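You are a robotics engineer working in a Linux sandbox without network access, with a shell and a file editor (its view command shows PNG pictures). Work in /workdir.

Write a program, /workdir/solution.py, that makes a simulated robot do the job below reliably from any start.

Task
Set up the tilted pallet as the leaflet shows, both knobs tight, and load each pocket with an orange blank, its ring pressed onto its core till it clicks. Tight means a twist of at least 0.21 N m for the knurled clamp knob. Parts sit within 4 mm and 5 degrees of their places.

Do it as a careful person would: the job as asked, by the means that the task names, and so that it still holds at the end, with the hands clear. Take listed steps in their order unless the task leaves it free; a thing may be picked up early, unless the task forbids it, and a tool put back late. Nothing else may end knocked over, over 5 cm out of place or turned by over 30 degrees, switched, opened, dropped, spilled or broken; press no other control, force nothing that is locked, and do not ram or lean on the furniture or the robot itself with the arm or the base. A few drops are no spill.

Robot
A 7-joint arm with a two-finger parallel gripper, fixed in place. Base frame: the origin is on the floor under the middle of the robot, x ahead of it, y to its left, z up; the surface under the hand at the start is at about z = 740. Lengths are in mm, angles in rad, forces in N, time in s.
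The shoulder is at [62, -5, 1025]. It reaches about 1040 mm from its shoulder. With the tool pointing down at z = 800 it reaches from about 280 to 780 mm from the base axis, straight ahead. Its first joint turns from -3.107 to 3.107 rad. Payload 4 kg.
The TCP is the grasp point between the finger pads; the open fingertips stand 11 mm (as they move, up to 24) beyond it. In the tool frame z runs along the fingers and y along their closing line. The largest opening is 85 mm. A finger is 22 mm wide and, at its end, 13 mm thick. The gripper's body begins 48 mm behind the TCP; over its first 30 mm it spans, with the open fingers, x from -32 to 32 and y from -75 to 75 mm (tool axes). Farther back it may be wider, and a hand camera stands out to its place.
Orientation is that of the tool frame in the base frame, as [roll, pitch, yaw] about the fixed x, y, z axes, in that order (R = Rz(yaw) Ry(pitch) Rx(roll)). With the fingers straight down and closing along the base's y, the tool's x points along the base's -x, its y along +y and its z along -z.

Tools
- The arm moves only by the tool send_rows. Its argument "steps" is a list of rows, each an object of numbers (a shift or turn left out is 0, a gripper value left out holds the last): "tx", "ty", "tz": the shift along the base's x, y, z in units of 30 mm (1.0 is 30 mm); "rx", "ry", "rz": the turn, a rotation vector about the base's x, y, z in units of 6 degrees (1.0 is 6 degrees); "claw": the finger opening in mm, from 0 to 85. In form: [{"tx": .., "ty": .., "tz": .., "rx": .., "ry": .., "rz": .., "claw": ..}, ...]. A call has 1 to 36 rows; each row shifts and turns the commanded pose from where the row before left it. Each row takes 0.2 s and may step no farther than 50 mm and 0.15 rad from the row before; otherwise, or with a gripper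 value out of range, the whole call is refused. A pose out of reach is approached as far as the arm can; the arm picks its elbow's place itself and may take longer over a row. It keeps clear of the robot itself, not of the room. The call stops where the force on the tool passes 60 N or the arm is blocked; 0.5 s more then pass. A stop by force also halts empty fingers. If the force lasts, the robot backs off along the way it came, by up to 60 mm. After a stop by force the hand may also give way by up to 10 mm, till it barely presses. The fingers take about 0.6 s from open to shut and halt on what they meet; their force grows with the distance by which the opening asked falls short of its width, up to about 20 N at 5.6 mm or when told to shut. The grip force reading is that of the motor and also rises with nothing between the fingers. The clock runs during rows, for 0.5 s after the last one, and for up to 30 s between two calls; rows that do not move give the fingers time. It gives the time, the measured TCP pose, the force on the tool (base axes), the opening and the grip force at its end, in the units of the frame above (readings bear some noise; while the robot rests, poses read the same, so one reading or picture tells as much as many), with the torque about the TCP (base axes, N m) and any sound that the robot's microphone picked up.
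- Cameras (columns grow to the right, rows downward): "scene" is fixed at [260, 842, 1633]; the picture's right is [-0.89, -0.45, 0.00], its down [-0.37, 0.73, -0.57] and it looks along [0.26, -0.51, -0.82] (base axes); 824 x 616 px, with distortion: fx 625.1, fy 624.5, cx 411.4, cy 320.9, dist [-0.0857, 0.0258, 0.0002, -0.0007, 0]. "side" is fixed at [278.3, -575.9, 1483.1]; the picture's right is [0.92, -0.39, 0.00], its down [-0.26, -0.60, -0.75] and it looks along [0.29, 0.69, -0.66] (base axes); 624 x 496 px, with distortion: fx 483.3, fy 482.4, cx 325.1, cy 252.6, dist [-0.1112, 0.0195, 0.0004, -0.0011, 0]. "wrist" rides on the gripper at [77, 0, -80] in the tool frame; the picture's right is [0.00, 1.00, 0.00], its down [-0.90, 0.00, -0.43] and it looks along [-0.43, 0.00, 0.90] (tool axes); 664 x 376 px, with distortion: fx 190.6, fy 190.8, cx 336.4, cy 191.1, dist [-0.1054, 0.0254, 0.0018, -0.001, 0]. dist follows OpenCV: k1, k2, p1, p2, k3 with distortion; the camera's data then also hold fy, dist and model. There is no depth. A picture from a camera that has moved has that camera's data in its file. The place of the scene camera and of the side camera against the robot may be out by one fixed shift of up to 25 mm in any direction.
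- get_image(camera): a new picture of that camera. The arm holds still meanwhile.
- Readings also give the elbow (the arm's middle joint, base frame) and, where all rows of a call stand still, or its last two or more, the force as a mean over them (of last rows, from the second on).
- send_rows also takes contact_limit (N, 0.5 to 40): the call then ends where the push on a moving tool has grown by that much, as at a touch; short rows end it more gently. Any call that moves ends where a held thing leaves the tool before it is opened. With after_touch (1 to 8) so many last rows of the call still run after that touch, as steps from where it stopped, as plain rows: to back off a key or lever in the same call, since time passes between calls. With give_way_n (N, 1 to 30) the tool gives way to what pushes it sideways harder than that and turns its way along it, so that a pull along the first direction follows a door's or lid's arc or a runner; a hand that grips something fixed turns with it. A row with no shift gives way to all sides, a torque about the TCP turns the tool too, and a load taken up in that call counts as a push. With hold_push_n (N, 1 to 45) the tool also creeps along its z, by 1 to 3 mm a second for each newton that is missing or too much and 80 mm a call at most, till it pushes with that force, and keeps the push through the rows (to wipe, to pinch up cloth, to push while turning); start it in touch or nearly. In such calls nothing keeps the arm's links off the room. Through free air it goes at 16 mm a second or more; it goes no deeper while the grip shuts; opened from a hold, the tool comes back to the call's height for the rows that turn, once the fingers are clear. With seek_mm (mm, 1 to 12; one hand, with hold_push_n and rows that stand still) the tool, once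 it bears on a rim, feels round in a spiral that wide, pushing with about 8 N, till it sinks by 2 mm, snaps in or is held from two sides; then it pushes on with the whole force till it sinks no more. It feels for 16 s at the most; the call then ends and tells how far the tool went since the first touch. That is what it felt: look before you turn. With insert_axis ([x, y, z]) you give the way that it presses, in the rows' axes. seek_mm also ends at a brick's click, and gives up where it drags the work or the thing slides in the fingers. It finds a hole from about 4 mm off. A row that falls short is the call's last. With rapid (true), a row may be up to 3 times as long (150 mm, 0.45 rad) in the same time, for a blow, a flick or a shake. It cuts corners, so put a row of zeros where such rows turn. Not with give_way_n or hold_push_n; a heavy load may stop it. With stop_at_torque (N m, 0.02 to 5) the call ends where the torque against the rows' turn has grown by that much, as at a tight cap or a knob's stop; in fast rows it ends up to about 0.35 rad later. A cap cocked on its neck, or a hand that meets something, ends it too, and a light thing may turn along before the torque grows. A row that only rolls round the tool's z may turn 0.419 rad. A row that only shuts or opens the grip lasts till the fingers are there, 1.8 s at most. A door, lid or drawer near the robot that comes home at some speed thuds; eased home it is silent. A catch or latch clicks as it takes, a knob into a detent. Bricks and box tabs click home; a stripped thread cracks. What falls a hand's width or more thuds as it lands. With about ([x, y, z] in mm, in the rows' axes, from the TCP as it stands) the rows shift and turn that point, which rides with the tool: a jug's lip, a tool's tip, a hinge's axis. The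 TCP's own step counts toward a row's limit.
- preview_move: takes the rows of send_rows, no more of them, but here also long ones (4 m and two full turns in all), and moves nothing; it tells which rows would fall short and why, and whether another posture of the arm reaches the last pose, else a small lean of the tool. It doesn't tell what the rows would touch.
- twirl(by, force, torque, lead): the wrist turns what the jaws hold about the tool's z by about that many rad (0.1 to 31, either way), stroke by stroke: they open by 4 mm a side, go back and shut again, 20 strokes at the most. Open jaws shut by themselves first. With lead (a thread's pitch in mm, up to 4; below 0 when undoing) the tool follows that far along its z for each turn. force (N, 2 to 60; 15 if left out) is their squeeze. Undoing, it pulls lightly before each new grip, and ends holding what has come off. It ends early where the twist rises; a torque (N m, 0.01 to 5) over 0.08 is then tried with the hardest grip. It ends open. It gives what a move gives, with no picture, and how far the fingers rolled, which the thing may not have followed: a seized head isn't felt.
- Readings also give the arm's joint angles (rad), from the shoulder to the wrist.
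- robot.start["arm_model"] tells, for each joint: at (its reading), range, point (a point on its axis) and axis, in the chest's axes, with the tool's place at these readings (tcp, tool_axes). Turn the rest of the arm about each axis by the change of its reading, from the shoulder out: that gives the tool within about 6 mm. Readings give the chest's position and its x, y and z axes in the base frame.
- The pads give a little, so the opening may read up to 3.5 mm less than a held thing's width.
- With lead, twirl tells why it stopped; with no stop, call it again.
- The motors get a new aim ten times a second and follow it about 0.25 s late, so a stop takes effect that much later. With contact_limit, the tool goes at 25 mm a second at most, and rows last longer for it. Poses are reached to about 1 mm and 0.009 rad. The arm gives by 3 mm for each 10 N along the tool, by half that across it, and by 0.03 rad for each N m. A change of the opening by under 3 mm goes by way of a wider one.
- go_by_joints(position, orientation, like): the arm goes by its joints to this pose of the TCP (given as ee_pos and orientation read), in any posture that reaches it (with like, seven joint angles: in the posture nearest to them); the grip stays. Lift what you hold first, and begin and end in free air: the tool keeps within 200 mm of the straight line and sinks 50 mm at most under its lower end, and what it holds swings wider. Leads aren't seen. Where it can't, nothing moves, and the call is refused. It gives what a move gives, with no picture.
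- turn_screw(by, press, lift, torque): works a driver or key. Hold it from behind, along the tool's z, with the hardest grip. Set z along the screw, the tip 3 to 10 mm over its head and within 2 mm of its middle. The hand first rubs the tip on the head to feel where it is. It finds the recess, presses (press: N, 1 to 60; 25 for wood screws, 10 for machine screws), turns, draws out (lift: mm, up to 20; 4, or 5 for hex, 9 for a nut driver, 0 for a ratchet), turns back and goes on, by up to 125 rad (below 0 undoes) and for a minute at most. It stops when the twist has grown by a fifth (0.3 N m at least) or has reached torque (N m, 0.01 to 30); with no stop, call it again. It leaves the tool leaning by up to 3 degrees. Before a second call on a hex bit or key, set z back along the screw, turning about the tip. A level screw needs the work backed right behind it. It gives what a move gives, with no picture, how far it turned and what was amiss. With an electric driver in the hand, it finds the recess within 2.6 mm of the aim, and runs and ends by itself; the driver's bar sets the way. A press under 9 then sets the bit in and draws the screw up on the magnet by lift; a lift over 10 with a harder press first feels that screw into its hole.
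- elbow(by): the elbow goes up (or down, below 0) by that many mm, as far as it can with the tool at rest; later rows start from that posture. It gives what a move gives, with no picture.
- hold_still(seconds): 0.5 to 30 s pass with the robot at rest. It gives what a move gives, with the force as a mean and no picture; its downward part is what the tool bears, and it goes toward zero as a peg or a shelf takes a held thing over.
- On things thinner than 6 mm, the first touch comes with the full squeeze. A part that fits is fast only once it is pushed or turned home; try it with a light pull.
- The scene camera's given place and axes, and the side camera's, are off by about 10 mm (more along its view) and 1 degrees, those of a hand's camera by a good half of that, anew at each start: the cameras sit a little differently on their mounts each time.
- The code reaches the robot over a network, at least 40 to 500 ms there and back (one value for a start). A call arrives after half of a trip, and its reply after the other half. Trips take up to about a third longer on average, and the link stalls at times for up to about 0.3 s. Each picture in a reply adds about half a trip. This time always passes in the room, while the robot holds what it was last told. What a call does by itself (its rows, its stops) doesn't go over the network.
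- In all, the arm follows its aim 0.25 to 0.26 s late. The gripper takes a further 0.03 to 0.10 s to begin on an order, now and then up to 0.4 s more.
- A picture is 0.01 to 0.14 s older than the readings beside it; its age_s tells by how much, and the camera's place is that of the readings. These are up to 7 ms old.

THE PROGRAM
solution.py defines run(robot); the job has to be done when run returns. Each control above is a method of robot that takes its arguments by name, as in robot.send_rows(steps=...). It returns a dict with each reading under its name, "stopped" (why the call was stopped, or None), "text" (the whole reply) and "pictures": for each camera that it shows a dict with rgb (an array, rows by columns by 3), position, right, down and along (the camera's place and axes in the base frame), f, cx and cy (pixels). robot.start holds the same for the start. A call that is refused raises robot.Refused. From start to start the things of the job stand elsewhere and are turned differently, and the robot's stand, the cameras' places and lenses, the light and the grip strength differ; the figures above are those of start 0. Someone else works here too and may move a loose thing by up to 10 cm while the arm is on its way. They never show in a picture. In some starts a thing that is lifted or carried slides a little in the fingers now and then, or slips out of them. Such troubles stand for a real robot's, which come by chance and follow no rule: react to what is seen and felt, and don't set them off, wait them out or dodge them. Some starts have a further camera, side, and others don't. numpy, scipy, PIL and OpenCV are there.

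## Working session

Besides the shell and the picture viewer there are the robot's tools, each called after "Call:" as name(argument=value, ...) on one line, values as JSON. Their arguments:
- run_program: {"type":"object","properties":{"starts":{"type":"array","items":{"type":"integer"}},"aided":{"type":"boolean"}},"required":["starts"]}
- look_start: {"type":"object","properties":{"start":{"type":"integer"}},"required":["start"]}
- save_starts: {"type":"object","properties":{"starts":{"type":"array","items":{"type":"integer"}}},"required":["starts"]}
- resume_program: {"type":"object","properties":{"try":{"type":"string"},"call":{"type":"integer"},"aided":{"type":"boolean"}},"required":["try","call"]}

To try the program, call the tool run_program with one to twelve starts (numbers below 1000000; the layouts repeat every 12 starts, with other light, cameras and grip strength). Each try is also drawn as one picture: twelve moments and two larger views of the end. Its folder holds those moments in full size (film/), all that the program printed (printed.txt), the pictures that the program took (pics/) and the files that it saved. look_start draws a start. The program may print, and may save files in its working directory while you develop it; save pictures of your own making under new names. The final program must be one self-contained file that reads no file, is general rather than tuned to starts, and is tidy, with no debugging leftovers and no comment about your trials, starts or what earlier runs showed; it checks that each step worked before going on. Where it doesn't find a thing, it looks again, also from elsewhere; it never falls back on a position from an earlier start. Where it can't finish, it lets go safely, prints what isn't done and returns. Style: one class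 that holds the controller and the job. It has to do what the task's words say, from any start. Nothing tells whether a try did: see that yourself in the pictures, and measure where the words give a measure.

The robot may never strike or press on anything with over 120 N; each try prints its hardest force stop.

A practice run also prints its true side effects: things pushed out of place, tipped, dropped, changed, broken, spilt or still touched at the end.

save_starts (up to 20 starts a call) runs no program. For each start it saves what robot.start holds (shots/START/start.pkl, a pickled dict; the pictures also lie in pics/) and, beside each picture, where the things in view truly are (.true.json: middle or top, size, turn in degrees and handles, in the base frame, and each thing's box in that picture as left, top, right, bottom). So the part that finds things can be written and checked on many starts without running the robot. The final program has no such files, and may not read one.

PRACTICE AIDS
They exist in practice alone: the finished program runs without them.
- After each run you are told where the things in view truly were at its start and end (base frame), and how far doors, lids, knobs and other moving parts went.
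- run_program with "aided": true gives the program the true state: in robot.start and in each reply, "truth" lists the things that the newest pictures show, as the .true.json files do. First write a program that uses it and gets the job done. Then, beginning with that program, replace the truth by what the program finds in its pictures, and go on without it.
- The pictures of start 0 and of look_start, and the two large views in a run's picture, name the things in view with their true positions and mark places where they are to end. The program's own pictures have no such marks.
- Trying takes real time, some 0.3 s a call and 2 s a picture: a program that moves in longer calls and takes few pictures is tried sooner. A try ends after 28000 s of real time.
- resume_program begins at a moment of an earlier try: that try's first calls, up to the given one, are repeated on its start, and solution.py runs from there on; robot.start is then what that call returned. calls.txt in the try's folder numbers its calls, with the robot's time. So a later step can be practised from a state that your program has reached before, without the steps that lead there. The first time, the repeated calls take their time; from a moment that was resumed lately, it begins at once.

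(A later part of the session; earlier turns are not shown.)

View /workdir/v/m.png

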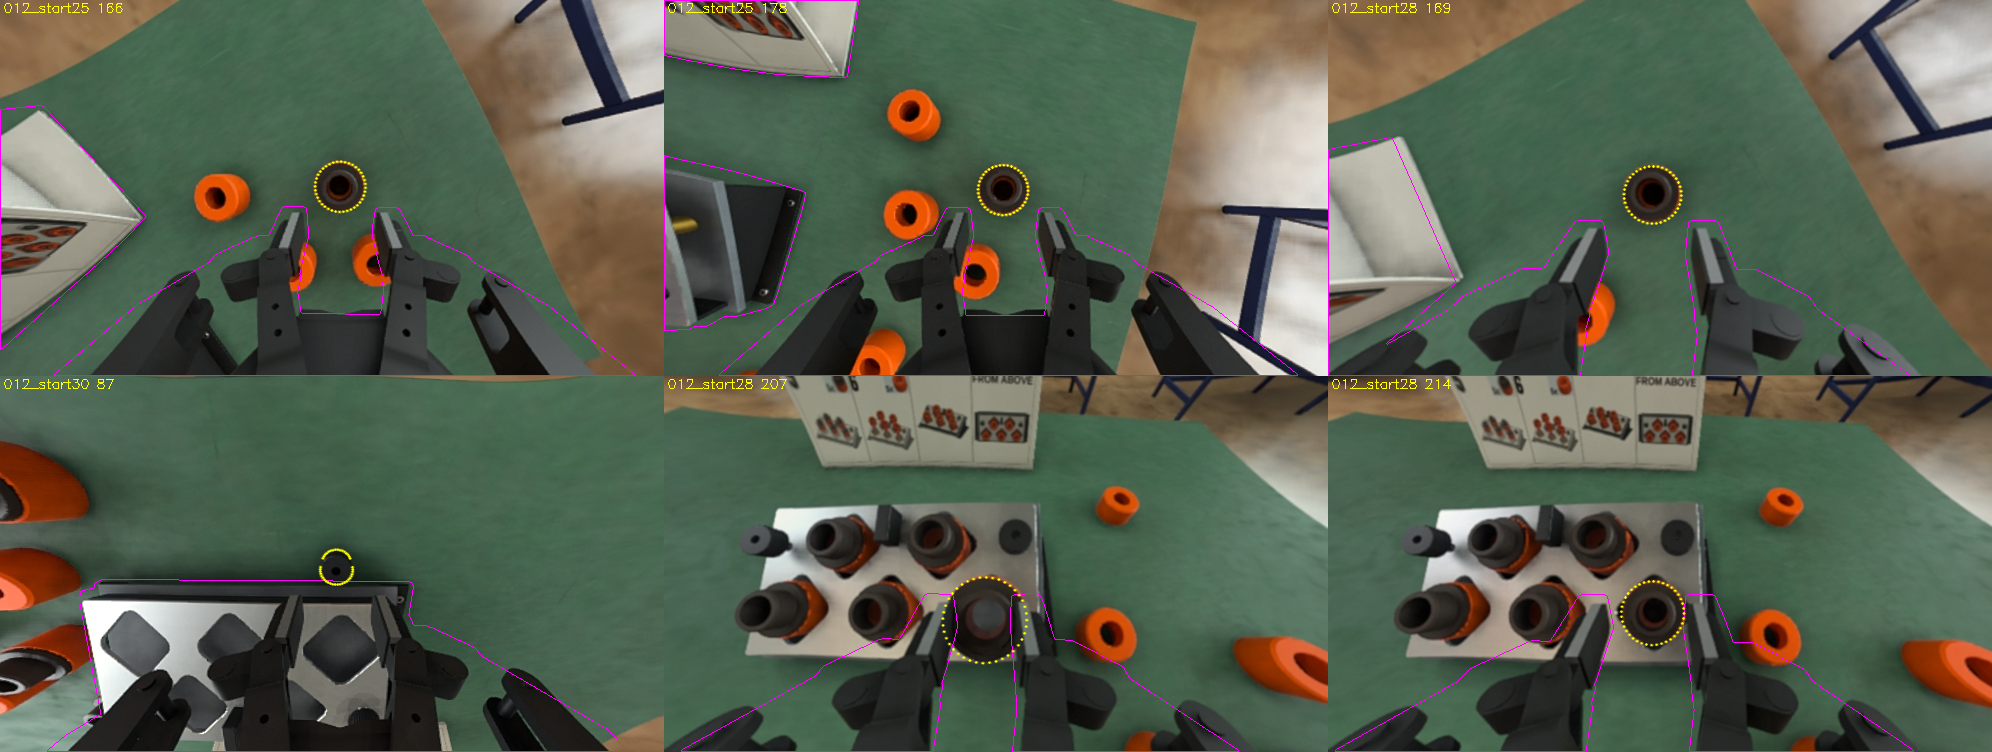

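```bash
cd /workdir && ls && cat build.sh && wc -l src/*.py && cat src/a_head.py
```

```text
__pycache__
an.py
build.sh
cal.pkl
crop.py
dev_tail.py
devlib.py
fast.py
mont.py
off.py
p0.pkl
pics
prog.py
reg.pkl
runs
shots
solution.py
src
start0
t1.py
t10.py
t11.py
t12.py
t13.py
t14.py
t15.py
t16.py
t2.py
t3.py
t4.py
t5.py
t6.py
t7.py
t8.py
t9.py
v
vis.py
#!/bin/bash
cd /workdir
cat src/[a-e]_*.py > prog.py
if [ "$1" = final ]; then cp prog.py solution.py; else cat prog.py $1 dev_tail.py > solution.py; fi
python3 -c "import ast;ast.parse(open('solution.py').read())"
  477 src/a_head.py
  129 src/b_arm.py
  268 src/c_look.py
   93 src/d_plan.py
  186 src/e_job.py
 1153 total
"""Sets up the tilted pallet and loads its five pockets, in the leaflet's order.

Spacers, pocket plate, clamp knobs, cored blanks, rings. Lengths are in mm, angles in rad.
A pose is a pair (origin, axes). The pallet's frame lies in the middle of its top face,
x along the studs, y up the slope and z along the normal; the plate's frame is like it.
"""
from types import SimpleNamespace

import cv2
import numpy as np
from scipy.spatial.transform import Rotation

DEG = np.pi / 180
UP = np.array([0.0, 0.0, 1.0])
TOOL_DOWN = np.diag([1.0, -1.0, -1.0])
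TABLE_COLOUR = np.array([70.0, 100.0, 78.0], np.float32)

# The arm: its links, shoulder to wrist at most, the wrist's bend and roll at most.
UPPER_ARM, FOREARM, HAND_LENGTH = 421.0, 315.0, 309.5
REACH, WRIST_BEND, WRIST_ROLL = 722.0, 1.98, 150 * DEG
TABLE_HEIGHT, CAMERA = 740.0, (77.0, 0.0, -80.0)
# The hand looks from STAND_OFF before a grasp, and holds a part HOVER over its place for a look.
STAND_OFF, HOVER, REGRASP_COST = 65.0, 25.0, 300.0

# The pallet and what goes on it.
PALLET_HALF, PALLET_MIDDLE, PALLET_TILT = (155.0, 88.0), 42.2, 0.3
FLANGE_HALF, RAIL_Y, RAIL_TOP = (173.0, 78.0), -72.35, 13.7
STUDS, STUD_TOP, THREAD_PITCH = ((-122.5, 33.0), (122.5, 33.0)), 28.8, 1.25
PLATE_HALF, PLATE_THICK, PLATE_SEAT, PLATE_TOP = (145.0, 78.0), 3.2, 16.0, 19.2
HANDLE_Y, HANDLE_HALF, HANDLE_TOP = 47.0, (7.0, 17.0), 28.0
POCKETS, POCKET_SIDE = ((-50.0, 33.0), (50.0, 33.0), (-100.0, -33.0), (0.0, -33.0), (100.0, -33.0)), 57.5
LEAFLET_HALF, LEAFLET_TOP, LEAFLET_LEAN, LEAFLET_DEPTH = 210.0, 265.0, 27 * DEG, 193.0
SHOULDER_TOP = 37.0
KNOB_TWIST = 0.30

# Each kind of part: its radius and height; the width where it is gripped and the fingertips' least height
# there; its places on the pallet, how far over them it can first touch, and the push that ends its way down;
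# and the test that tells its edge from whatever lies behind it.
KINDS = {
    "spacer": SimpleNamespace(radius=9.0, height=16.0, width=18.0, tips=3.5, entry=STUD_TOP, push=4.0, test="brass",
                              places=[(x, y, 0.0) for x, y in STUDS]),
    "plate": SimpleNamespace(height=HANDLE_TOP, tips=6.5, entry=STUD_TOP - PLATE_SEAT, push=5.0, test="metal",
                             places=[(0.0, 0.0, PLATE_SEAT)]),
    "knob": SimpleNamespace(radius=15.0, height=20.0, width=30.0, tips=4.0, entry=STUD_TOP - PLATE_TOP, push=3.0,
                            test="dark", places=[(x, y, PLATE_TOP) for x, y in STUDS]),
    "core": SimpleNamespace(radius=27.5, height=52.0, width=36.0, tips=39.0, entry=PLATE_TOP, push=4.0, test="orange",
                            places=[(x, y, 0.0) for x, y in POCKETS]),
    "ring": SimpleNamespace(radius=27.5, height=32.0, width=55.0, tips=9.0, entry=15.0, push=8.0, test="orange",
                            places=[(x, y, SHOULDER_TOP) for x, y in POCKETS]),
}
PROFILES = {
    "spacer": ((-0.7, -0.2), (-0.35, 14.9)),
    "knob": ((-1.0, 3.6), (-0.5, 18.9)),
    "core": ((0.0, 1.3), (0.0, 30.0), (-1.3, 35.4), (-9.4, 50.0)),
    "ring": ((-0.45, -0.3), (-0.25, 30.0)),
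}

# What marks a standing part seen from above: (height, inner and outer radius, colour, least and most share).
GREEN, ORANGE, BRASS, GREY = range(4)
MARKS = {
    "ring": ((32, 15, 24, ORANGE, 0.85, 1), (32, 31, 36, ORANGE, 0, 0.55), (16, 0, 26, GREY, 0, 0.3)),
    "core": ((50, 13, 17, GREY, 0.6, 1), (32, 21, 26, GREEN, 0, 0.12), (8, 20, 26, GREEN, 0, 0.12),
             (8, 0, 27, ORANGE, 0.04, 1), (32, 31, 36, GREY, 0, 0.45)),
    "knob": ((16, 0, 12, GREY, 0.8, 1), (16, 21, 27, GREEN, 0.55, 1), (10, 0, 22, ORANGE, 0, 0.03)),
    "spacer": ((10, 0, 7.5, BRASS, 0.4, 1), (10, 14, 19, GREEN, 0.6, 1)),
}

# Where the pallet is looked at from: the TCP's x, y and height, the tool's yaw and lean.
PALLET_VIEWS = ((20, -10, 115, 85 * DEG, -10 * DEG), (-20, -10, 115, 80 * DEG, 25 * DEG), (0, -30, 95, 0, 25 * DEG),
                (20, -10, 115, -80 * DEG, 25 * DEG), (-20, -10, 115, -85 * DEG, -10 * DEG))
# Where the table is searched from: degrees round the shoulder from the pallet, and the radius.
SEARCH_VIEWS = ((0, 400), (-35, 420), (-45, 660), (-20, 700), (5, 720), (35, 660), (40, 420), (60, 560), (-65, 520))


# ---------------------------------------------------------------- geometry

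def turn(x, y=None, z=None):
    """The rotation matrix of a rotation vector."""
    return cv2.Rodrigues(np.array(x if y is None else (x, y, z), float))[0]


def turn_between(first, second):
    """The rotation vector, in base axes, that takes the first axes to the second."""
    return Rotation.from_matrix(second @ first.T).as_rotvec()


def swing(first, second):
    """The shortest rotation vector that takes one unit vector to another."""
    axis = np.cross(first, second)
    size = np.linalg.norm(axis)
    return axis * np.arctan2(size, first @ second) / max(size, 1e-9)


def wrap(angle):
    return (angle + np.pi) % (2 * np.pi) - np.pi


def compose(outer, inner):
    return outer[0] + outer[1] @ inner[0], outer[1] @ inner[1]


def invert(pose):
    return -pose[0] @ pose[1], pose[1].T


def place(pose, points):
    return pose[0] + np.asarray(points, float) @ pose[1].T


def local(pose, points):
    return (np.asarray(points, float) - pose[0]) @ pose[1]


def shifted(pose, step):
    return pose[0] + step, pose[1]


def backed(pose, distance):
    """A tool pose drawn back along the fingers."""
    return shifted(pose, -distance * pose[1][:, 2])


def upright(xy, height, yaw=0.0):
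    return np.array([xy[0], xy[1], height], float), turn(0, 0, yaw)


def yaw_of(pose):
    return np.arctan2(pose[1][1, 0], pose[1][0, 0])


def tool_axes(yaw, lean=0.0):
    """Fingers down, the camera's side toward yaw, the tips leaning to that side."""
    return turn(0, 0, yaw) @ turn(0, -lean, 0) @ TOOL_DOWN


def lattice(xs, ys, zs):
    return np.stack(np.meshgrid(xs, ys, zs), -1).reshape(-1, 3).astype(float)


def fingertip(opening):
    """How far the fingertips stand beyond the TCP."""
    return np.sqrt(57.15 ** 2 - (opening / 2 - 5.3) ** 2) - 32.7


def hand_blocks(opening):
    """Point clouds of the hand's convex blocks, in the tool frame."""
    half, tip = opening / 2, fingertip(opening)
    blocks = []
    for side in (-1, 1):
        blocks.append(lattice((-11, -4, 4, 11), side * (half + np.array([0, 13])), tip - np.array([0, 9, 18, 28, 38])))
        blocks.append(np.vstack([lattice((-14, 0, 14), side * (half + np.array([0, 10, 20])), [tip - 36]),
                                 lattice((-14, 0, 14), side * (half + np.array([0, 16, 33])), [tip - 48, tip - 57])]))
        blocks.append(np.vstack([lattice((-20, 0, 20), side * (half + np.array([1, 14])), [tip - 41]),
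                                 lattice((-20, 0, 20), side * np.array([7, 22]), [-78])]))
        blocks.append(np.vstack([lattice((-14, 0, 14), side * (half + np.array([18, 33])), [tip - 52]),
                                 lattice((-16, 0, 16), side * np.array([45, 72]), [-54, -90])]))
    blocks.append(lattice((-30, -15, 0, 15, 30), (-38, -19, 0, 19, 38), (-64, -90)))
    return blocks


def hand_points(opening):
    """Points on the hand, its cameras and the wrist, in the tool frame."""
    around = np.arange(10) * np.pi / 5
    wrist = [np.c_[48 * np.cos(around), 48 * np.sin(around), np.full(10, z)] for z in (-140, -220, -310)]
    return np.vstack(hand_blocks(opening) + wrist + [
        lattice((-32, 32), np.linspace(-75, 75, 7), [-52]),
        lattice((55, 80, 108), (-26, 0, 26), (-62, -112)),
        lattice([-68], (-22, 22), (-95, -135)),
        lattice([85], (-48, 0, 48), (-155, -195))])


def box_distance(points, low, high):
    """Signed distance of points from an upright box."""
    outside = np.maximum(np.asarray(low) - points, points - np.asarray(high))
    return np.linalg.norm(np.maximum(outside, 0), axis=-1) + np.minimum(outside.max(-1), 0)


def post_distance(points, radius, height):
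    """Signed distance of points from a cylinder that stands on the origin."""
    across = np.hypot(points[..., 0], points[..., 1]) - radius
    above = points[..., 2] - height
    return np.where((across > 0) & (above > 0), np.hypot(across, above), np.maximum(across, above))


# ---------------------------------------------------------------- outlines

def circle(radius, count=40, middle=(0.0, 0.0), hole=False):
    angles = (np.arange(count) + 0.5) * 2 * np.pi / count
    normals = np.c_[np.cos(angles), np.sin(angles)]
    return middle + radius * normals, -normals if hole else normals


def rectangle(half, spacing=7.0, margin=5.0, middle=(0.0, 0.0), angle=0.0, hole=False):
    points, normals = [], []
    for k in range(4):
        normal = np.array([np.cos(angle + k * np.pi / 2), np.sin(angle + k * np.pi / 2)])
        length = half[1 - k % 2] - margin
        along = np.linspace(-length, length, int(2 * length / spacing) + 1)
        points.append(middle + normal * half[k % 2] + along[:, None] * [-normal[1], normal[0]])
        normals.append(np.tile(-normal if hole else normal, (len(along), 1)))
    return np.vstack(points), np.vstack(normals)


def wall(outline, profile, test, facing=False):
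    """Edge samples of a wall. Its profile lists corners as (offset outward, height); the one that
    stands out most from the camera is the edge. facing keeps only what faces the camera."""
    return SimpleNamespace(points=outline[0], normals=outline[1], profile=np.array(profile), test=test, facing=facing)


def silhouette(w, eye):
    """The points of a wall that make its edge for an eye in the wall's frame, with their normals."""
    away = ((w.points - eye[:2]) * w.normals).sum(1)
    corner = w.profile[((away[:, None] + w.profile[:, 0]) / np.maximum(eye[2] - w.profile[:, 1], 1)).argmax(1)]
    keep = (away < 0) | (not w.facing)
    return np.c_[w.points + corner[:, :1] * w.normals, corner[:, 1]][keep], np.c_[w.normals, 0 * away][keep]


def pallet_walls():
    points, normals = rectangle(PALLET_HALF)
    ends, high, low = abs(normals[:, 0]) > 0.5, normals[:, 1] > 0.5, normals[:, 1] < -0.5
    rail = np.linspace((-140, RAIL_Y), (140, RAIL_Y), 36), np.tile((0.0, 1.0), (36, 1))
    return [wall((points[ends], normals[ends]), ((0.45, -5.9), (0.25, -1.45)), "slab"),
            wall((points[high], normals[high]), ((0.1, -5.0), (-0.3, -1.2)), "slab"),
            wall((points[low], normals[low]), ((0.3, -5.0),), "slab", facing=True),
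            wall(rail, ((0, -0.1), (-0.6, RAIL_TOP)), "dark")]


def plate_walls(test):
    outlines = [rectangle(PLATE_HALF)] + [
        rectangle((POCKET_SIDE / 2,) * 2, 5.0, 12.0, middle, np.pi / 4, hole=True) for middle in POCKETS]
    return [wall(outline, ((0, 0.5), (0, PLATE_THICK - 0.7)), test) for outline in outlines]


def part_walls(kind, test="table"):
    if kind == "plate":
        return plate_walls(test)
    if kind == "core" and test == "orange":
        return [wall(circle(KINDS[kind].radius), PROFILES[kind][:1], test, facing=True)]
    return [wall(circle(KINDS[kind].radius), PROFILES[kind], test)]


def body_points(kind):
    """Points on a part or on the plate, in its own frame."""
    if kind == "plate":
        return lattice(np.linspace(-1, 1, 19) * PLATE_HALF[0], np.linspace(-1, 1, 11) * PLATE_HALF[1], [0])
    size = KINDS[kind]
    return np.vstack([np.c_[circle(size.radius, 12)[0], np.full(12, z)] for z in (0, size.height)])


# ---------------------------------------------------------------- pictures

def project(view, points, camera=None):
    """Pixels of base-frame points."""
    seen = local(camera or view.camera, points)
    depth = np.maximum(seen[..., 2], 1.0)
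    x, y = np.clip(seen[..., 0] / depth, -4, 4), np.clip(seen[..., 1] / depth, -4, 4)
    k1, k2, p1, p2, k3 = view.dist
    square = x * x + y * y
    gain = 1 + square * (k1 + square * (k2 + square * k3))
    column = x * gain + 2 * p1 * x * y + p2 * (square + 2 * x * x)
    row = y * gain + p1 * (square + 2 * y * y) + 2 * p2 * x * y
    pixels = np.stack([column, row], -1) * view.focal + view.centre
    return np.where((seen[..., 2] > 1.0)[..., None], pixels, -1e4)


def sample(image, pixels, border=0):
    pixels = pixels.astype(np.float32)
    return cv2.remap(image, pixels[..., 0], pixels[..., 1], cv2.INTER_LINEAR, borderValue=border)


def colour_classes(image):
    """Shares of table green, orange, brass and grey in each pixel of a balanced picture."""
    red, green, blue = image[..., 0], image[..., 1], image[..., 2]
    table = np.clip(((green - np.maximum(red, blue)) / (green + 12) - 0.04) / 0.08, 0, 1)
    orange = np.clip((red / (green + 6) - 1.45) / 0.3, 0, 1)
    brass = np.clip(((np.minimum(red, green) - blue) / (green + 12) - 0.18) / 0.14, 0, 1) * (1 - orange) * (1 - table)
    return np.stack([table, orange, brass, np.clip(1 - table - orange - brass, 0, 1)], -1)


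def make_view(picture, tool, opening):
    """A picture with its camera, scaled so that the table always has the same colour."""
    image = picture["rgb"].astype(np.float32)
    some = image[::3, ::3].reshape(-1, 3)
    table = some[some[:, 1] - np.maximum(some[:, 0], some[:, 2]) > 0.08 * (some[:, 1] + 12)]
    if len(table) > 300:
        image *= TABLE_COLOUR / np.median(table, 0)
    left, _, right = np.linalg.svd(np.stack([picture["right"], picture["down"], picture["along"]], 1))
    given = (np.array(picture["position"], float), left @ right)
    return SimpleNamespace(
        image=image, classes=colour_classes(image), given=given, camera=given, tool=tool, opening=opening,
        focal=np.array([picture["f"], picture.get("fy", picture["f"])]),
        centre=np.array([picture["cx"], picture["cy"]]) - 0.5, dist=picture.get("dist", np.zeros(5)), hand=None)


def cover(view, clouds, margin):
    """The pixels that convex point clouds cover, widened by a margin."""
    mask = np.zeros(view.image.shape[:2], np.uint8)
    for cloud in clouds:
        pixels = project(view, cloud)
        pixels = np.clip(pixels[pixels[:, 0] > -9e3], -3000, 3000)
        if len(pixels) > 2:
            cv2.fillConvexPoly(mask, cv2.convexHull(np.round(pixels).astype(np.int32)), 1)
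    return cv2.dilate(mask, cv2.getStructuringElement(cv2.MORPH_ELLIPSE, (2 * margin + 1,) * 2)) > 0


def edge_passes(test, inner, outer):
    """Whether the colours on both sides of an edge are those that the test names."""
    first, second = colour_classes(inner), colour_classes(outer)
    darker = outer.mean(-1) / (inner.mean(-1) + 1)
    on_table = (second[..., GREEN] > 0.55) & (first[..., GREEN] < 0.35)
    if test == "table":
        return on_table
    if test == "slab":
        return (first[..., GREY] > 0.6) & (on_table | (darker < 0.5) & (second[..., GREY] > 0.5))
    if test == "metal":
        return (first[..., GREY] > 0.5) & (inner.mean(-1) > 60)
    if test == "orange":
        return (first[..., ORANGE] > 0.6) & (second[..., ORANGE] < 0.4)
    if test == "brass":
        return (first[..., BRASS] + first[..., ORANGE] > 0.55) & (second[..., BRASS] < 0.4)
    if test == "dark":
        return (darker > 1.5) & (first[..., GREY] > 0.5)
    if test == "bore":
        return darker < 0.8
    return np.ones(darker.shape, bool)


def find_edges(view, pose, walls, reach, hidden):
    """Looks across each edge sample for the edge, within reach pixels.

    Gives the samples (part frame), the pixels found, the normals there, and how many were in sight."""
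    eye = local(pose, view.camera[0])
    found, in_sight = [], 0
    for w in walls:
        points, normals = silhouette(w, eye)
        pixels = project(view, place(pose, points))
        along = project(view, place(pose, points + 0.3 * np.cross(UP, normals))) - pixels
        along /= np.linalg.norm(along, axis=1, keepdims=True) + 1e-9
        across = along[:, ::-1] * [1, -1]
        across *= np.sign(((project(view, place(pose, points + 0.3 * normals)) - pixels) * across).sum(1))[:, None]
        inside = ((pixels > 4) & (pixels < np.array(hidden.shape[::-1]) - 5)).all(1)
        inside[inside] = ~hidden[pixels[inside, 1].astype(int), pixels[inside, 0].astype(int)]
        if not inside.any():
            continue
        points, pixels, along, across = points[inside], pixels[inside], along[inside], across[inside]
        in_sight += len(points)
        offsets = np.arange(-reach - 3, reach + 3.01, 0.5)
        line = pixels[:, None] + offsets[:, None] * across[:, None]
        colours = sum(sample(view.image, line + k * along[:, None]) for k in (-0.8, 0, 0.8)) / 3
        slope = colours[:, 6:-4] - colours[:, 4:-6]
        grey = slope.mean(-1)
        strength = np.sqrt(grey ** 2 + 6 * ((slope - grey[..., None]) ** 2).sum(-1))
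        offsets = offsets[5:-5]
        peak = np.zeros(strength.shape, bool)
        peak[:, 1:-1] = (strength[:, 1:-1] >= strength[:, :-2]) & (strength[:, 1:-1] > strength[:, 2:])
        merit = np.sqrt(strength) * (peak & (strength > 4) & edge_passes(w.test, colours[:, :-10], colours[:, 10:]))
        merit = merit * np.exp(-0.5 * (offsets / (0.8 * reach)) ** 2)
        rows = np.flatnonzero(merit.max(1) > 0)
        best = merit[rows].argmax(1)
        before, at, after = (strength[rows, best + k] for k in (-1, 0, 1))
        offset = offsets[best] + 0.25 * (before - after) / np.minimum(before - 2 * at + after, -1e-3)
        found.append((points[rows], pixels[rows] + offset[:, None] * across[rows], across[rows]))
    if not found:
        return np.zeros((0, 3)), np.zeros((0, 2)), np.zeros((0, 2)), 0
    return (*(np.vstack(column) for column in zip(*found)), in_sight)


def fit_edges(views, models, spread, reaches, hidden=None, mount=None):
    """Fits outlines to the edges in the views by robust least squares.

    models: pairs of a function (values -> pose) and walls. The values start at 0 and spread tells
    how far each may stray. mount (values -> pose) also fits where the camera sits on the hand."""
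    spread = np.array(spread, float)
    values = np.zeros(len(spread))
    hidden = hidden or [view.hand for view in views]
    for reach in reaches:
        if mount:
            for view in views:
                view.camera = compose(view.given, mount(values))
        edges = [[find_edges(view, pose_of(values), walls, reach, mask) for pose_of, walls in models]
                 for view, mask in zip(views, hidden)]

        def misses(trial):
            poses = [pose_of(trial) for pose_of, _ in models]
            out = []
            for view, seen in zip(views, edges):
                camera = compose(view.given, mount(trial)) if mount else view.camera
                for pose, (points, pixels, normals, _) in zip(poses, seen):
                    out.append(((project(view, place(pose, points), camera) - pixels) * normals).sum(1))
            return np.concatenate(out)

        miss = misses(values)
        slopes = np.stack([(misses(values + step) - miss) * 1e3 for step in np.diag(spread * 1e-3)], 1)
        step = np.zeros(len(spread))
        for scale in np.geomspace(reach / 2, max(reach / 7, 0.3), 6):
            weights = 1 / (1 + ((miss + slopes @ step) / scale) ** 2) / (3 * scale) ** 2
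            normal = slopes.T @ (weights[:, None] * slopes) + np.eye(len(spread))
            step = -np.linalg.solve(normal, slopes.T @ (weights * miss) + values / spread)
        values = values + step * spread
    in_sight = sum(edge[3] for seen in edges for edge in seen)
    close = int((np.abs(misses(values)) < 0.9).sum())
    return SimpleNamespace(values=values, pose=models[0][0](values), count=close, share=close / max(in_sight, 1),
                           error=np.sqrt(np.diag(np.linalg.inv(normal))) * spread)


def top_view(views, masks, grid, height):
    """The colour classes on a level grid, summed over the views where they are not hidden."""
    points = np.concatenate([grid, np.full(grid.shape[:2] + (1,), height, np.float32)], -1)
    total = np.zeros(grid.shape[:2] + (4,), np.float32)
    for view, mask in zip(views, masks):
        total += sample(view.classes * ~mask[..., None], project(view, points))
    return total / np.maximum(total.sum(-1, keepdims=True), 1)


def level_grid(middle, half, cell):
    ticks = np.arange(-half, half + cell / 2, cell, dtype=np.float32)
    return np.stack(np.meshgrid(middle[0] + ticks, middle[1] + ticks), -1).astype(np.float32)


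def shares(classes, stencil, colour):
    """The share of a colour under a stencil at each cell, and the part of the stencil that was seen."""
    stencil = (stencil / stencil.sum()).astype(np.float32)
    amount, seen = (cv2.filter2D(layer, -1, stencil, borderType=cv2.BORDER_CONSTANT)
                    for layer in (classes[..., colour].copy(), classes @ np.ones(4, np.float32)))
    return np.maximum(amount, 0) / np.maximum(seen, 0.05), seen


def annulus(inner, outer, cell):
    radii = np.linalg.norm(level_grid((0, 0), cell * np.ceil(outer / cell), cell), axis=-1)
    return np.clip((outer - radii) / cell + 0.5, 0, 1) * np.clip((radii - inner) / cell + 0.5 + (inner == 0), 0, 1)


def match_shape(value, grid, shape, half, yaws):
    """Where, and at which yaw, a shape's weights agree best with a map of values."""
    cell = float(grid[0, 1, 0] - grid[0, 0, 0])
    cells = level_grid((0, 0), cell * np.ceil(half / cell), cell)
    best = (-np.inf, None, None)
    for yaw in yaws:
        weights = shape(*np.moveaxis(cells @ turn(0, 0, yaw)[:2, :2], -1, 0)).astype(np.float32)
        weights = np.where(weights > 0, weights / weights[weights > 0].sum(), weights / -weights[weights < 0].sum())
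        score = cv2.filter2D(value, -1, weights / 2, borderType=cv2.BORDER_CONSTANT)
        at = np.unravel_index(score.argmax(), score.shape)
        if score[at] > best[0]:
            best = (float(score[at]), grid[at].astype(float), yaw)
    return best


def pallet_shape(x, y):
    return np.where((abs(x) < 150) & (abs(y) < 78), 1.0, -1.0 * (((abs(x) > 178) | (abs(y) > 96)) & (abs(x) < 205) & (abs(y) < 125)))


def plate_shape(x, y):
    pocket = np.min([abs(x - px) + abs(y - py) for px, py in POCKETS], 0) < POCKET_SIDE * 0.7
    inside = (abs(x) < PLATE_HALF[0]) & (abs(y) < PLATE_HALF[1])
    return np.where(inside, np.where(pocket, -1.0, 1.0), -0.6 * ((abs(x) < 163) & (abs(y) < 96)))


def leaflet_shape(x, y):
    """The leaflet's foot line runs along x, with its face on the side of +y."""
    face = (abs(x) < LEAFLET_HALF - 15) & (y > 0) & (y < 40)
    return np.where(face, 1.0, -1.0 * ((abs(x) < LEAFLET_HALF + 30) & (y > -35) & ((y < 0) | (y < 12) & (abs(x) > LEAFLET_HALF))))


def marked_spots(view, hidden, grid, table):
    """The places on the table where a view shows the marks of a standing part: (kind, xy)."""
    cell, maps = float(grid[0, 1, 0] - grid[0, 0, 0]), {}
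    for kind, marks in MARKS.items():
        score, fits = 0.0, True
        for height, inner, outer, colour, least, most in marks:
            if height not in maps:
                maps[height] = top_view([view], [hidden], grid, table + height)
            share, seen = shares(maps[height], annulus(inner, outer, cell), colour)
            fits = fits & (share >= least) & (share <= most + 0.01) & (seen > 0.45)
            score = score + (share if least else 1 - share)
        score = cv2.GaussianBlur(score * fits, (0, 0), 0.8)
        for xy in grid[fits & (score == cv2.dilate(score, np.ones((9, 9))))]:
            yield kind, xy.astype(float)
```

```bash
cd /workdir && cat src/b_arm.py src/c_look.py
```

```text
class PalletLoader:
    """The arm's controller, its picture of the table, and the job."""

    def __init__(self, robot):
        self.robot, self.reply = robot, robot.start
        self.aim = self.tool
        first_joint = np.array(robot.start["arm_model"]["point"][0]) * [1, 1, 0]
        self.shoulder = robot.start["chest position"] + first_joint @ np.array(robot.start["chest axes"])
        self.table, self.table_edge = TABLE_HEIGHT, None
        self.mount = self.pallet = self.leaflet = self.plate = self.held = None
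        self.loose, self.seated = [], {}
        self.heard = ""

    # ------------------------------------------------------------ the arm

    @property
    def tool(self):
        return np.array(self.reply["ee_pos"], float), Rotation.from_euler("xyz", self.reply["orientation"]).as_matrix()

    @property
    def opening(self):
        return float(np.clip(self.reply["grip_width"], 0, 85))

    def call(self, control, **arguments):
        """Runs one of the robot's controls. True if nothing stopped it."""
        self.reply = getattr(self.robot, control)(**arguments)
        self.heard += "".join(line for line in self.reply["text"].splitlines() if line.startswith("heard"))
        return not self.reply["stopped"]

    def send(self, path, claw=None, stride=45.0, rest=0, **options):
        """Moves through the poses of a path, then rests for some rows. True if nothing stopped it."""
        rows, last = [], self.aim
        for pose in path:
            shift, spin = pose[0] - last[0], turn_between(last[1], pose[1])
            count = int(max(np.linalg.norm(shift) / stride, np.linalg.norm(spin) / 0.14)) + 1
            step = np.r_[shift / 30, spin / (6 * DEG)] / count
            rows += [dict(zip(("tx", "ty", "tz", "rx", "ry", "rz"), step.tolist()))] * count
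            last = pose
        rows += [{"tx": 0.0}] * rest
        if claw is not None:
            rows[0] = dict(rows[0], claw=float(np.clip(claw, 0, 85)))
        for first in range(0, len(rows), 36):
            if not self.call("send_rows", steps=rows[first:first + 36], **options):
                self.aim = self.tool
                return False
        self.aim = self.tool if "hold_push_n" in options else last
        return True

    def grip(self, opening):
        self.send([], claw=opening, rest=1)

    def settle(self, pose, point=(0.0, 0.0, 20.0), within=0.6, level=0.016):
        """Takes out what the arm has missed a pose by, judged at a point of the tool.
        The wrist has play, so its turn is put right only where it is off by more than level."""
        for _ in range(5):
            miss, twist = place(self.tool, point) - place(pose, point), turn_between(pose[1], self.tool[1])
            askew = np.linalg.norm(twist) > level
            if np.linalg.norm(miss) < within and not askew:
                break
            self.aim = pose[0] + 0.6 * miss, turn(0.6 * twist * askew) @ pose[1]
            if not self.send([pose]):
                break

    def bearing(self, pose):
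        """A tool pose as the shoulder sees it: azimuth, radius, height, roll and two leans."""
        out = pose[0] - self.shoulder
        azimuth = np.arctan2(out[1], out[0])
        lean = swing(-UP, pose[1][:, 2])
        roll = wrap(yaw_of((None, turn(-lean) @ pose[1])) - azimuth)
        return np.r_[azimuth, np.hypot(out[0], out[1]), out[2], roll, (lean @ turn(0, 0, azimuth))[:2]]

    def pose_at(self, bearing):
        azimuth, radius, height, roll, lean_x, lean_y = bearing
        around = turn(0, 0, azimuth)
        return self.shoulder + around @ [radius, 0, height], around @ turn(lean_x, lean_y, 0) @ tool_axes(roll)

    def spare_reach(self, pose):
        """By how many mm a tool pose lies within the arm's reach, with the elbow up."""
        wrist = backed(pose, HAND_LENGTH)[0] - self.shoulder
        distance = np.linalg.norm(wrist)
        along = wrist / distance
        above = UP - along * along[2]
        ahead = min((UPPER_ARM ** 2 - FOREARM ** 2 + distance ** 2) / (2 * distance), UPPER_ARM)
        forearm = wrist - ahead * along - np.sqrt(UPPER_ARM ** 2 - ahead ** 2) * above / np.linalg.norm(above)
        bend = np.arccos(forearm @ pose[1][:, 2] / np.linalg.norm(forearm))
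        return min(REACH - distance, 200 * (WRIST_BEND - bend))

    def reaches(self, pose):
        return self.spare_reach(pose) >= 0 and abs(self.bearing(pose)[3]) <= WRIST_ROLL

    def take_posture(self, pose):
        """Goes by the joints to a pose in free air, with the elbow up and the wrist unwound."""
        bearing = self.bearing(pose)
        self.call("go_by_joints", position=pose[0].tolist(),
                  orientation=Rotation.from_matrix(pose[1]).as_euler("xyz").tolist(),
                  like=[float(bearing[0]), 0.2, 0.0, 1.5, 0.0, 1.0, 0.0])
        self.aim = self.tool

    def make_room(self, bearing, cloud):
        """Draws a waypoint in or raises it till it is in reach and well clear of everything."""
        for _ in range(60):
            pose = self.pose_at(bearing)
            points = place(pose, cloud)
            if bearing[1] > 380 and (self.spare_reach(pose) < 0 or self.leaflet_gap(points) < 20):
                bearing[1] -= 8
            elif points[:, 2].min() < self.table + 62 or self.gap(points) < 20:
                bearing[2] += 8
            else:
                break

    def travel(self, goal, claw=None):
        """Goes round the shoulder to a pose in free air, over whatever lies on the way."""
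        cloud = hand_points(self.opening)
        if claw is not None:
            cloud = np.vstack([cloud, hand_points(claw)])
        if self.held:
            cloud = np.vstack([cloud, place(self.held.pose, body_points(self.held.kind))])
        first, last = self.bearing(self.aim), self.bearing(goal)
        count = int(np.linalg.norm((last - first) * [first[1], 1, 1, 300, 300, 300]) / (24 if self.held else 38)) + 2
        steps = np.linspace(first, last, count)
        for step in steps:
            self.make_room(step, cloud)
        heights = np.max([steps[:, 2], np.r_[steps[1:, 2], -1e3], np.r_[-1e3, steps[:-1, 2]]], 0)
        steps[:, 2] = np.minimum(np.maximum.accumulate(heights), np.maximum.accumulate(heights[::-1])[::-1])
        for step in steps:
            self.make_room(step, cloud)
        return self.send([self.pose_at(step) for step in steps] + [goal], claw, 28.0 if self.held else 45.0, rest=1)

    # ------------------------------------------------------------ what is where

    def leaflet_gap(self, points):
        """The least distance of points from the leaflet, a prism behind its foot line."""
        if self.leaflet is None:
            return np.inf
        inside = local(self.leaflet, points)
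        face = inside[:, 2] * np.sin(LEAFLET_LEAN) - inside[:, 1] * np.cos(LEAFLET_LEAN)
        box = box_distance(inside, (-LEAFLET_HALF, 0, 0), (LEAFLET_HALF, LEAFLET_DEPTH, LEAFLET_TOP))
        return np.maximum(face, box).min()

    def gap(self, points, without=None):
        """The least distance of points from the things on the table and on the pallet."""
        gaps = [self.leaflet_gap(points)]
        if self.pallet is not None:
            inside = local(self.pallet, points)
            level = local(upright(self.pallet[0], self.table, yaw_of(self.pallet)), points)
            gaps += [box_distance(inside, (-PALLET_HALF[0], -PALLET_HALF[1], -99), (*PALLET_HALF, 0)).min(),
                     box_distance(inside, (-PALLET_HALF[0], RAIL_Y - 12, 0), (PALLET_HALF[0], RAIL_Y, RAIL_TOP)).min(),
                     box_distance(level, (-FLANGE_HALF[0], -FLANGE_HALF[1], 0), (*FLANGE_HALF, 8)).min()]
        if self.plate is not None and without is not self.plate:
            inside = local(self.plate.pose, points)
            gaps += [box_distance(inside, (-PLATE_HALF[0], -PLATE_HALF[1], 0), (*PLATE_HALF, PLATE_THICK)).min(),
                     box_distance(inside - (0, HANDLE_Y, 0), (-HANDLE_HALF[0], -HANDLE_HALF[1], 0),
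                                  (*HANDLE_HALF, HANDLE_TOP)).min()]
        low, high = points.min(0) - 110, points.max(0) + 110
        for part in self.loose + list(self.seated.values()):
            if part is not without and part is not self.plate and (low < part.pose[0]).all() and (part.pose[0] < high).all():
                size = KINDS[part.kind]
                gaps.append(post_distance(local(part.pose, points), size.radius, size.height).min())
        return min(gaps)

    def look(self):
        """A picture from the wrist, with the hand marked as hidden."""
        view = make_view(self.robot.get_image(camera="wrist")["pictures"]["wrist"], self.tool, self.opening)
        return self.aim_camera(view)

    def aim_camera(self, view):
        blocks = hand_blocks(view.opening)
        if self.mount is None:
            blocks = [block + step for block in blocks for step in ((8, 0, 6), (4, 7, 0), (4, -7, 0), (-6, 0, 0))]
        else:
            view.camera = compose(view.given, self.mount)
        view.hand = cover(view, [place(view.tool, block) for block in blocks], 3)
        return view

    def overview(self, azimuth, radius=540.0, height=320.0):
        """The tool pose from which the camera looks straight down from high up."""
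        return self.pose_at((azimuth, radius, self.table + height - self.shoulder[2], 0, 0, -25 * DEG))

    def look_round(self, azimuths, radius=540.0, height=320.0):
        views = []
        for azimuth in sorted(azimuths, key=lambda a: abs(a - self.bearing(self.aim)[0])):
            self.travel(self.overview(azimuth, radius, height), claw=85)
            views.append(self.look())
        return views

    def find_table(self, views):
        grid = level_grid(self.shoulder + (300, 100, 0), 900, 6.0)
        green = top_view(views, [view.hand for view in views], grid, self.table)[..., GREEN] > 0.6
        green = cv2.morphologyEx(green.astype(np.uint8), cv2.MORPH_OPEN, np.ones((5, 5)))
        _, labels, stats, _ = cv2.connectedComponentsWithStats(cv2.dilate(green, np.ones((9, 9))))
        if len(stats) < 2:
            raise RuntimeError("the table isn't in sight")
        self.table_edge = cv2.convexHull(grid[(labels == 1 + stats[1:, 4].argmax()) & (green > 0)])[:, 0]

    def on_table(self, points, margin):
        """Which points lie inside the table's edge by a margin."""
        sides = np.roll(self.table_edge, -1, 0) - self.table_edge
        inward = sides[:, ::-1] * [-1, 1] / np.linalg.norm(sides, axis=1, keepdims=True)
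        return (points[..., :2] @ inward.T.astype(np.float32) > (self.table_edge * inward).sum(1) + margin).all(-1)

    def fit_pallet(self, views, reaches, spread, parts=()):
        """Fits the pallet, the camera's seat on the hand and, with parts, the table's height."""
        pallet, mount, table = self.pallet, self.mount or (np.zeros(3), np.eye(3)), self.table
        models = [(lambda v: (pallet[0] + v[6:9], turn(0, 0, v[9]) @ pallet[1] @ turn(v[10], 0, 0)), pallet_walls())]
        for k, part in enumerate(parts):
            models.append((lambda v, k=k, at=part.pose[0]: upright(at[:2] + v[12 + 2 * k:14 + 2 * k], table + v[11]),
                           part_walls(part.kind)))
        moved = lambda v: (mount[0] + v[:3], mount[1] @ turn(v[3:6]))
        spread = spread * np.r_[[6.0] * 3, [0.008] * 3, [8.0] * 3, 0.06, 0.03, 4.0, [4.0] * 2 * len(parts)]
        fit = fit_edges(views, models, spread, reaches, mount=moved)
        self.pallet, self.mount, self.table = fit.pose, moved(fit.values), table + fit.values[11]
        for view in views:
            self.aim_camera(view)
        return fit

    def find_pallet(self, views):
        """Takes the grey rectangles on the table in turn till one has the pallet's edges."""
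        grid = level_grid(self.shoulder + (300, 100, 0), 800, 6.0)
        classes = top_view(views, [view.hand for view in views], grid, self.table + PALLET_MIDDLE)
        grey = (2 * classes[..., GREY] - classes.sum(-1)) * self.on_table(grid, 0)
        for _ in range(3):
            _, middle, yaw = match_shape(grey, grid, pallet_shape, 240, np.arange(0, 180, 4) * DEG)
            away = (middle - self.shoulder[:2]) @ [-np.sin(yaw), np.cos(yaw)] > 0
            for flip in (np.pi * (not away), np.pi * away):
                self.pallet = compose(upright(middle, self.table + PALLET_MIDDLE, yaw + flip),
                                      (np.zeros(3), turn(PALLET_TILT, 0, 0)))
                if self.fit_pallet(views, (10, 7, 5, 3, 2), 1.0).share > 0.5:
                    return True
                self.mount = self.pallet = None
            grey[np.linalg.norm(grid - middle, axis=-1) < 120] = 0
        return False

    def view_pallet(self, x, y, height, yaw, lean):
        """A picture with the TCP over a point of the pallet; yaw counts from the slope's way up."""
        pose = (place(self.pallet, (x, y, 0)) + height * UP, tool_axes(yaw_of(self.pallet) + np.pi / 2 + yaw, lean))
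        bearing = self.bearing(pose)
        self.make_room(bearing, hand_points(85))
        self.travel(self.pose_at(bearing), claw=85)
        return self.look()

    def hidden(self, view, plate=True):
        """The pixels of a view that show the hand, the pallet, the leaflet or the plate."""
        level = upright(self.pallet[0], self.table, yaw_of(self.pallet))
        corners = lambda half, heights: lattice(*(np.linspace(-h, h, 9) for h in half), heights)
        clouds = [np.vstack([place(self.pallet, corners(PALLET_HALF, (0, -6))), place(level, corners(FLANGE_HALF, (0, 5)))]),
                  place(self.pallet, lattice(np.linspace(-150, 150, 9), (-84, RAIL_Y), (0, RAIL_TOP)))]
        clouds += [place(self.pallet, lattice((x - 5, x + 5), (y - 5, y + 5), (0, STUD_TOP))) for x, y in STUDS]
        clouds += [place(part.pose, body_points(part.kind)) for part in self.seated.values() if part is not self.plate]
        if self.leaflet is not None:
            across = np.linspace(-LEAFLET_HALF, LEAFLET_HALF, 9)
            top = lattice(across, [LEAFLET_TOP * np.tan(LEAFLET_LEAN)], [LEAFLET_TOP])
            foot = lattice(across, (0, LEAFLET_DEPTH), [0])
            clouds.append(place(self.leaflet, np.vstack([top, foot, (top + foot[:9]) / 2])))
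        if plate and self.plate is not None:
            clouds += [place(self.plate.pose, corners(PLATE_HALF, (0, PLATE_THICK))),
                       place(self.plate.pose, corners(HANDLE_HALF, (0, HANDLE_TOP)) + (0, HANDLE_Y, 0))]
        return view.hand | cover(view, clouds, 2)

    def find_leaflet(self, views):
        self.leaflet = None
        grid = level_grid(place(self.pallet, (0, 250, 0)), 480, 5.0)
        classes = top_view(views, [self.hidden(view) for view in views], grid, self.table)
        paper = (classes.sum(-1) - 2 * classes[..., GREEN]) * self.on_table(grid, 10)
        score, middle, yaw = match_shape(paper, grid, leaflet_shape, 250, yaw_of(self.pallet) + np.arange(-40, 41, 2) * DEG)
        if score > 0.6:
            self.leaflet = upright(middle, self.table, yaw)

    def fit_plate(self, views, guess, reaches):
        """The plate on the table near a guess, or None."""
        pose_of = lambda v: upright(guess[0][:2] + v[:2], self.table, yaw_of(guess) + v[2])
        fit = fit_edges(views, [(pose_of, plate_walls("table"))], (10, 10, 0.1), reaches,
                        [self.hidden(view, plate=False) for view in views])
        return SimpleNamespace(kind="plate", pose=fit.pose) if fit.share > 0.55 and fit.count > 50 else None

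    def find_plate(self, views, middle, half):
        grid = level_grid(middle, half, 5.0)
        classes = top_view(views, [self.hidden(view, plate=False) for view in views], grid, self.table + 2)
        grey = (2 * classes[..., GREY] - classes.sum(-1)) * self.on_table(grid, 0)
        _, middle, yaw = match_shape(grey, grid, plate_shape, 190, np.arange(0, 360, 5) * DEG)
        return self.fit_plate(views, upright(middle, self.table, yaw), (6, 4, 3, 2))

    def parts_in(self, view, middle, half):
        """The parts that a view shows standing on the table round a point."""
        hidden, eye = self.hidden(view), view.camera[0]
        grid = level_grid(middle, half, 2.5)
        found = []
        for kind, xy in marked_spots(view, hidden, grid, self.table):
            distance = np.linalg.norm(eye - (*xy, self.table))
            if not self.on_table(xy, 10) or distance > 2.0 * (eye[2] - self.table):
                continue
            reach = max((3 + KINDS[kind].radius / 4) * view.focal[0] / distance, 2.0)
            fit = fit_edges([view], [(lambda v: upright(xy + v, self.table), part_walls(kind))], (6, 6),
                            (reach, 0.7 * reach, 0.5 * reach + 0.5, 1.5), [hidden])
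            if fit.share > 0.55 and fit.count >= 15:
                found.append(SimpleNamespace(kind=kind, pose=fit.pose, merit=fit.count / distance))
        return found

    def forget(self, *parts):
        self.loose = [other for other in self.loose if not any(other is part for part in parts)]
        if any(self.plate is part for part in parts):
            self.plate = None

    def note_parts(self, view, middle=None, half=None):
        """Brings the list of loose parts up to date from a view. Gives the parts that it shows."""
        eye = view.camera[0]
        found = self.parts_in(view, eye if middle is None else middle, half or 1.7 * (eye[2] - self.table))
        hidden = self.hidden(view)
        for part in list(self.loose):
            size = KINDS[part.kind]
            body = place(part.pose, np.c_[circle(0.7 * size.radius, 12)[0], np.full(12, size.height / 2)])
            seen = sample(view.classes * ~hidden[..., None], project(view, body)[None])[0]
            if seen[:, GREEN].mean() > 0.75 and np.linalg.norm(part.pose[0] - eye) < 2 * (eye[2] - self.table):
                self.forget(part)
        for part in sorted(found, key=lambda part: part.merit):
            room = lambda other: KINDS[part.kind].radius + KINDS[other.kind].radius - 3
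            rivals = [other for other in self.loose if np.linalg.norm(other.pose[0] - part.pose[0]) < room(other)]
            if all(part.merit > 0.7 * other.merit for other in rivals):
                self.forget(*rivals)
                self.loose.append(part)
        return found

    def note_plate(self, views, middle, half):
        """Looks for the plate on the table, unless it is in the hand or on the pallet."""
        if ("plate", 0) in self.seated or self.held and self.held.kind == "plate":
            return
        near = self.plate and self.fit_plate(views, self.plate.pose, (6, 4, 3, 2))
        self.plate = near or self.find_plate(views, middle, half)

    def survey(self):
        """Finds the table and the pallet, learns from views all round the pallet how the camera
        sits on the hand, then finds everything else."""
        self.send([shifted(self.aim, max(self.table + 360 - self.aim[0][2], 0) * UP)], claw=85)
        self.take_posture(self.overview(20 * DEG, height=360))
        views = []
        for azimuths, radius in (((20, -25, 65), 540), ((0, 45, 90, -50), 480)):
            views += self.look_round(np.array(azimuths) * DEG, radius)
            self.find_table(views)
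            if self.find_pallet(views):
                break
        else:
            raise RuntimeError("the pallet wasn't found")
        self.find_leaflet(views)
        high = list(views)
        views += [self.view_pallet(*station) for station in PALLET_VIEWS]
        self.fit_pallet(views, (14, 10, 7, 4), 1.0)
        if self.fit_pallet(views, (3, 2), 0.5).share < 0.6:
            raise RuntimeError("the pallet's edges don't agree from view to view")
        self.find_leaflet(views)
        self.note_plate(high, self.pallet[0], 650)
        for view in views:
            self.note_parts(view)
        self.fit_pallet(views, (3, 2), 0.5, [part for part in self.loose if part.kind in ("ring", "core")])

    def candidates(self, kind):
        if kind == "plate":
            return [self.plate] if self.plate else []
        return [part for part in self.loose if part.kind == kind]

    def search(self, kind):
        """Looks over the table from one place after another till a part of this kind turns up."""
        ahead = self.bearing((self.pallet[0], TOOL_DOWN))[0]
        for azimuth, radius in SEARCH_VIEWS:
            if self.candidates(kind):
                break
            view, = self.look_round([ahead + azimuth * DEG], radius)
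            if not self.plate:
                self.note_plate([view], view.camera[0], 600)
            self.note_parts(view)
        if not self.candidates(kind):
            raise RuntimeError(f"no {kind} was found on the table")

    def check_hold(self):
        """Looks at the held part and corrects its pose in the hand where it has slid."""
        view, held = self.look(), self.held
        pivot = np.array([0, 0, fingertip(held.width) - 8])

        def grip_of(v):
            spin = turn(v[3:])
            return compose((pivot + v[:3] - spin @ pivot, spin), held.pose)

        spread = (3, 1, 3, 0.02, 0.1, 0.02) if held.kind == "plate" else (2, 0.5, 3, 0.01, 0.08, 0.01)
        fit = fit_edges([view], [(lambda v: compose(view.tool, grip_of(v)), part_walls(held.kind, KINDS[held.kind].test))],
                        spread, (9, 6, 4, 2))
        self.dbg = fit
        if held.kind == "plate" and fit.share > 0.4:
            held.pose = grip_of(fit.values)

    def find_seated(self, kind, pose):
        """Looks for a part at a pose on the pallet. Gives the pose at which it sits, or None."""
        view = self.look()
        pose_of = lambda v: compose(pose, upright(v, 0, v[2]))
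        fit = fit_edges([view], [(pose_of, part_walls(kind, KINDS[kind].test))],
                        (2, 2, 0.01 if kind == "plate" else 1e-4), (5, 3, 2))
        self.dbg = fit
        return fit.pose if kind == "plate" else pose
```

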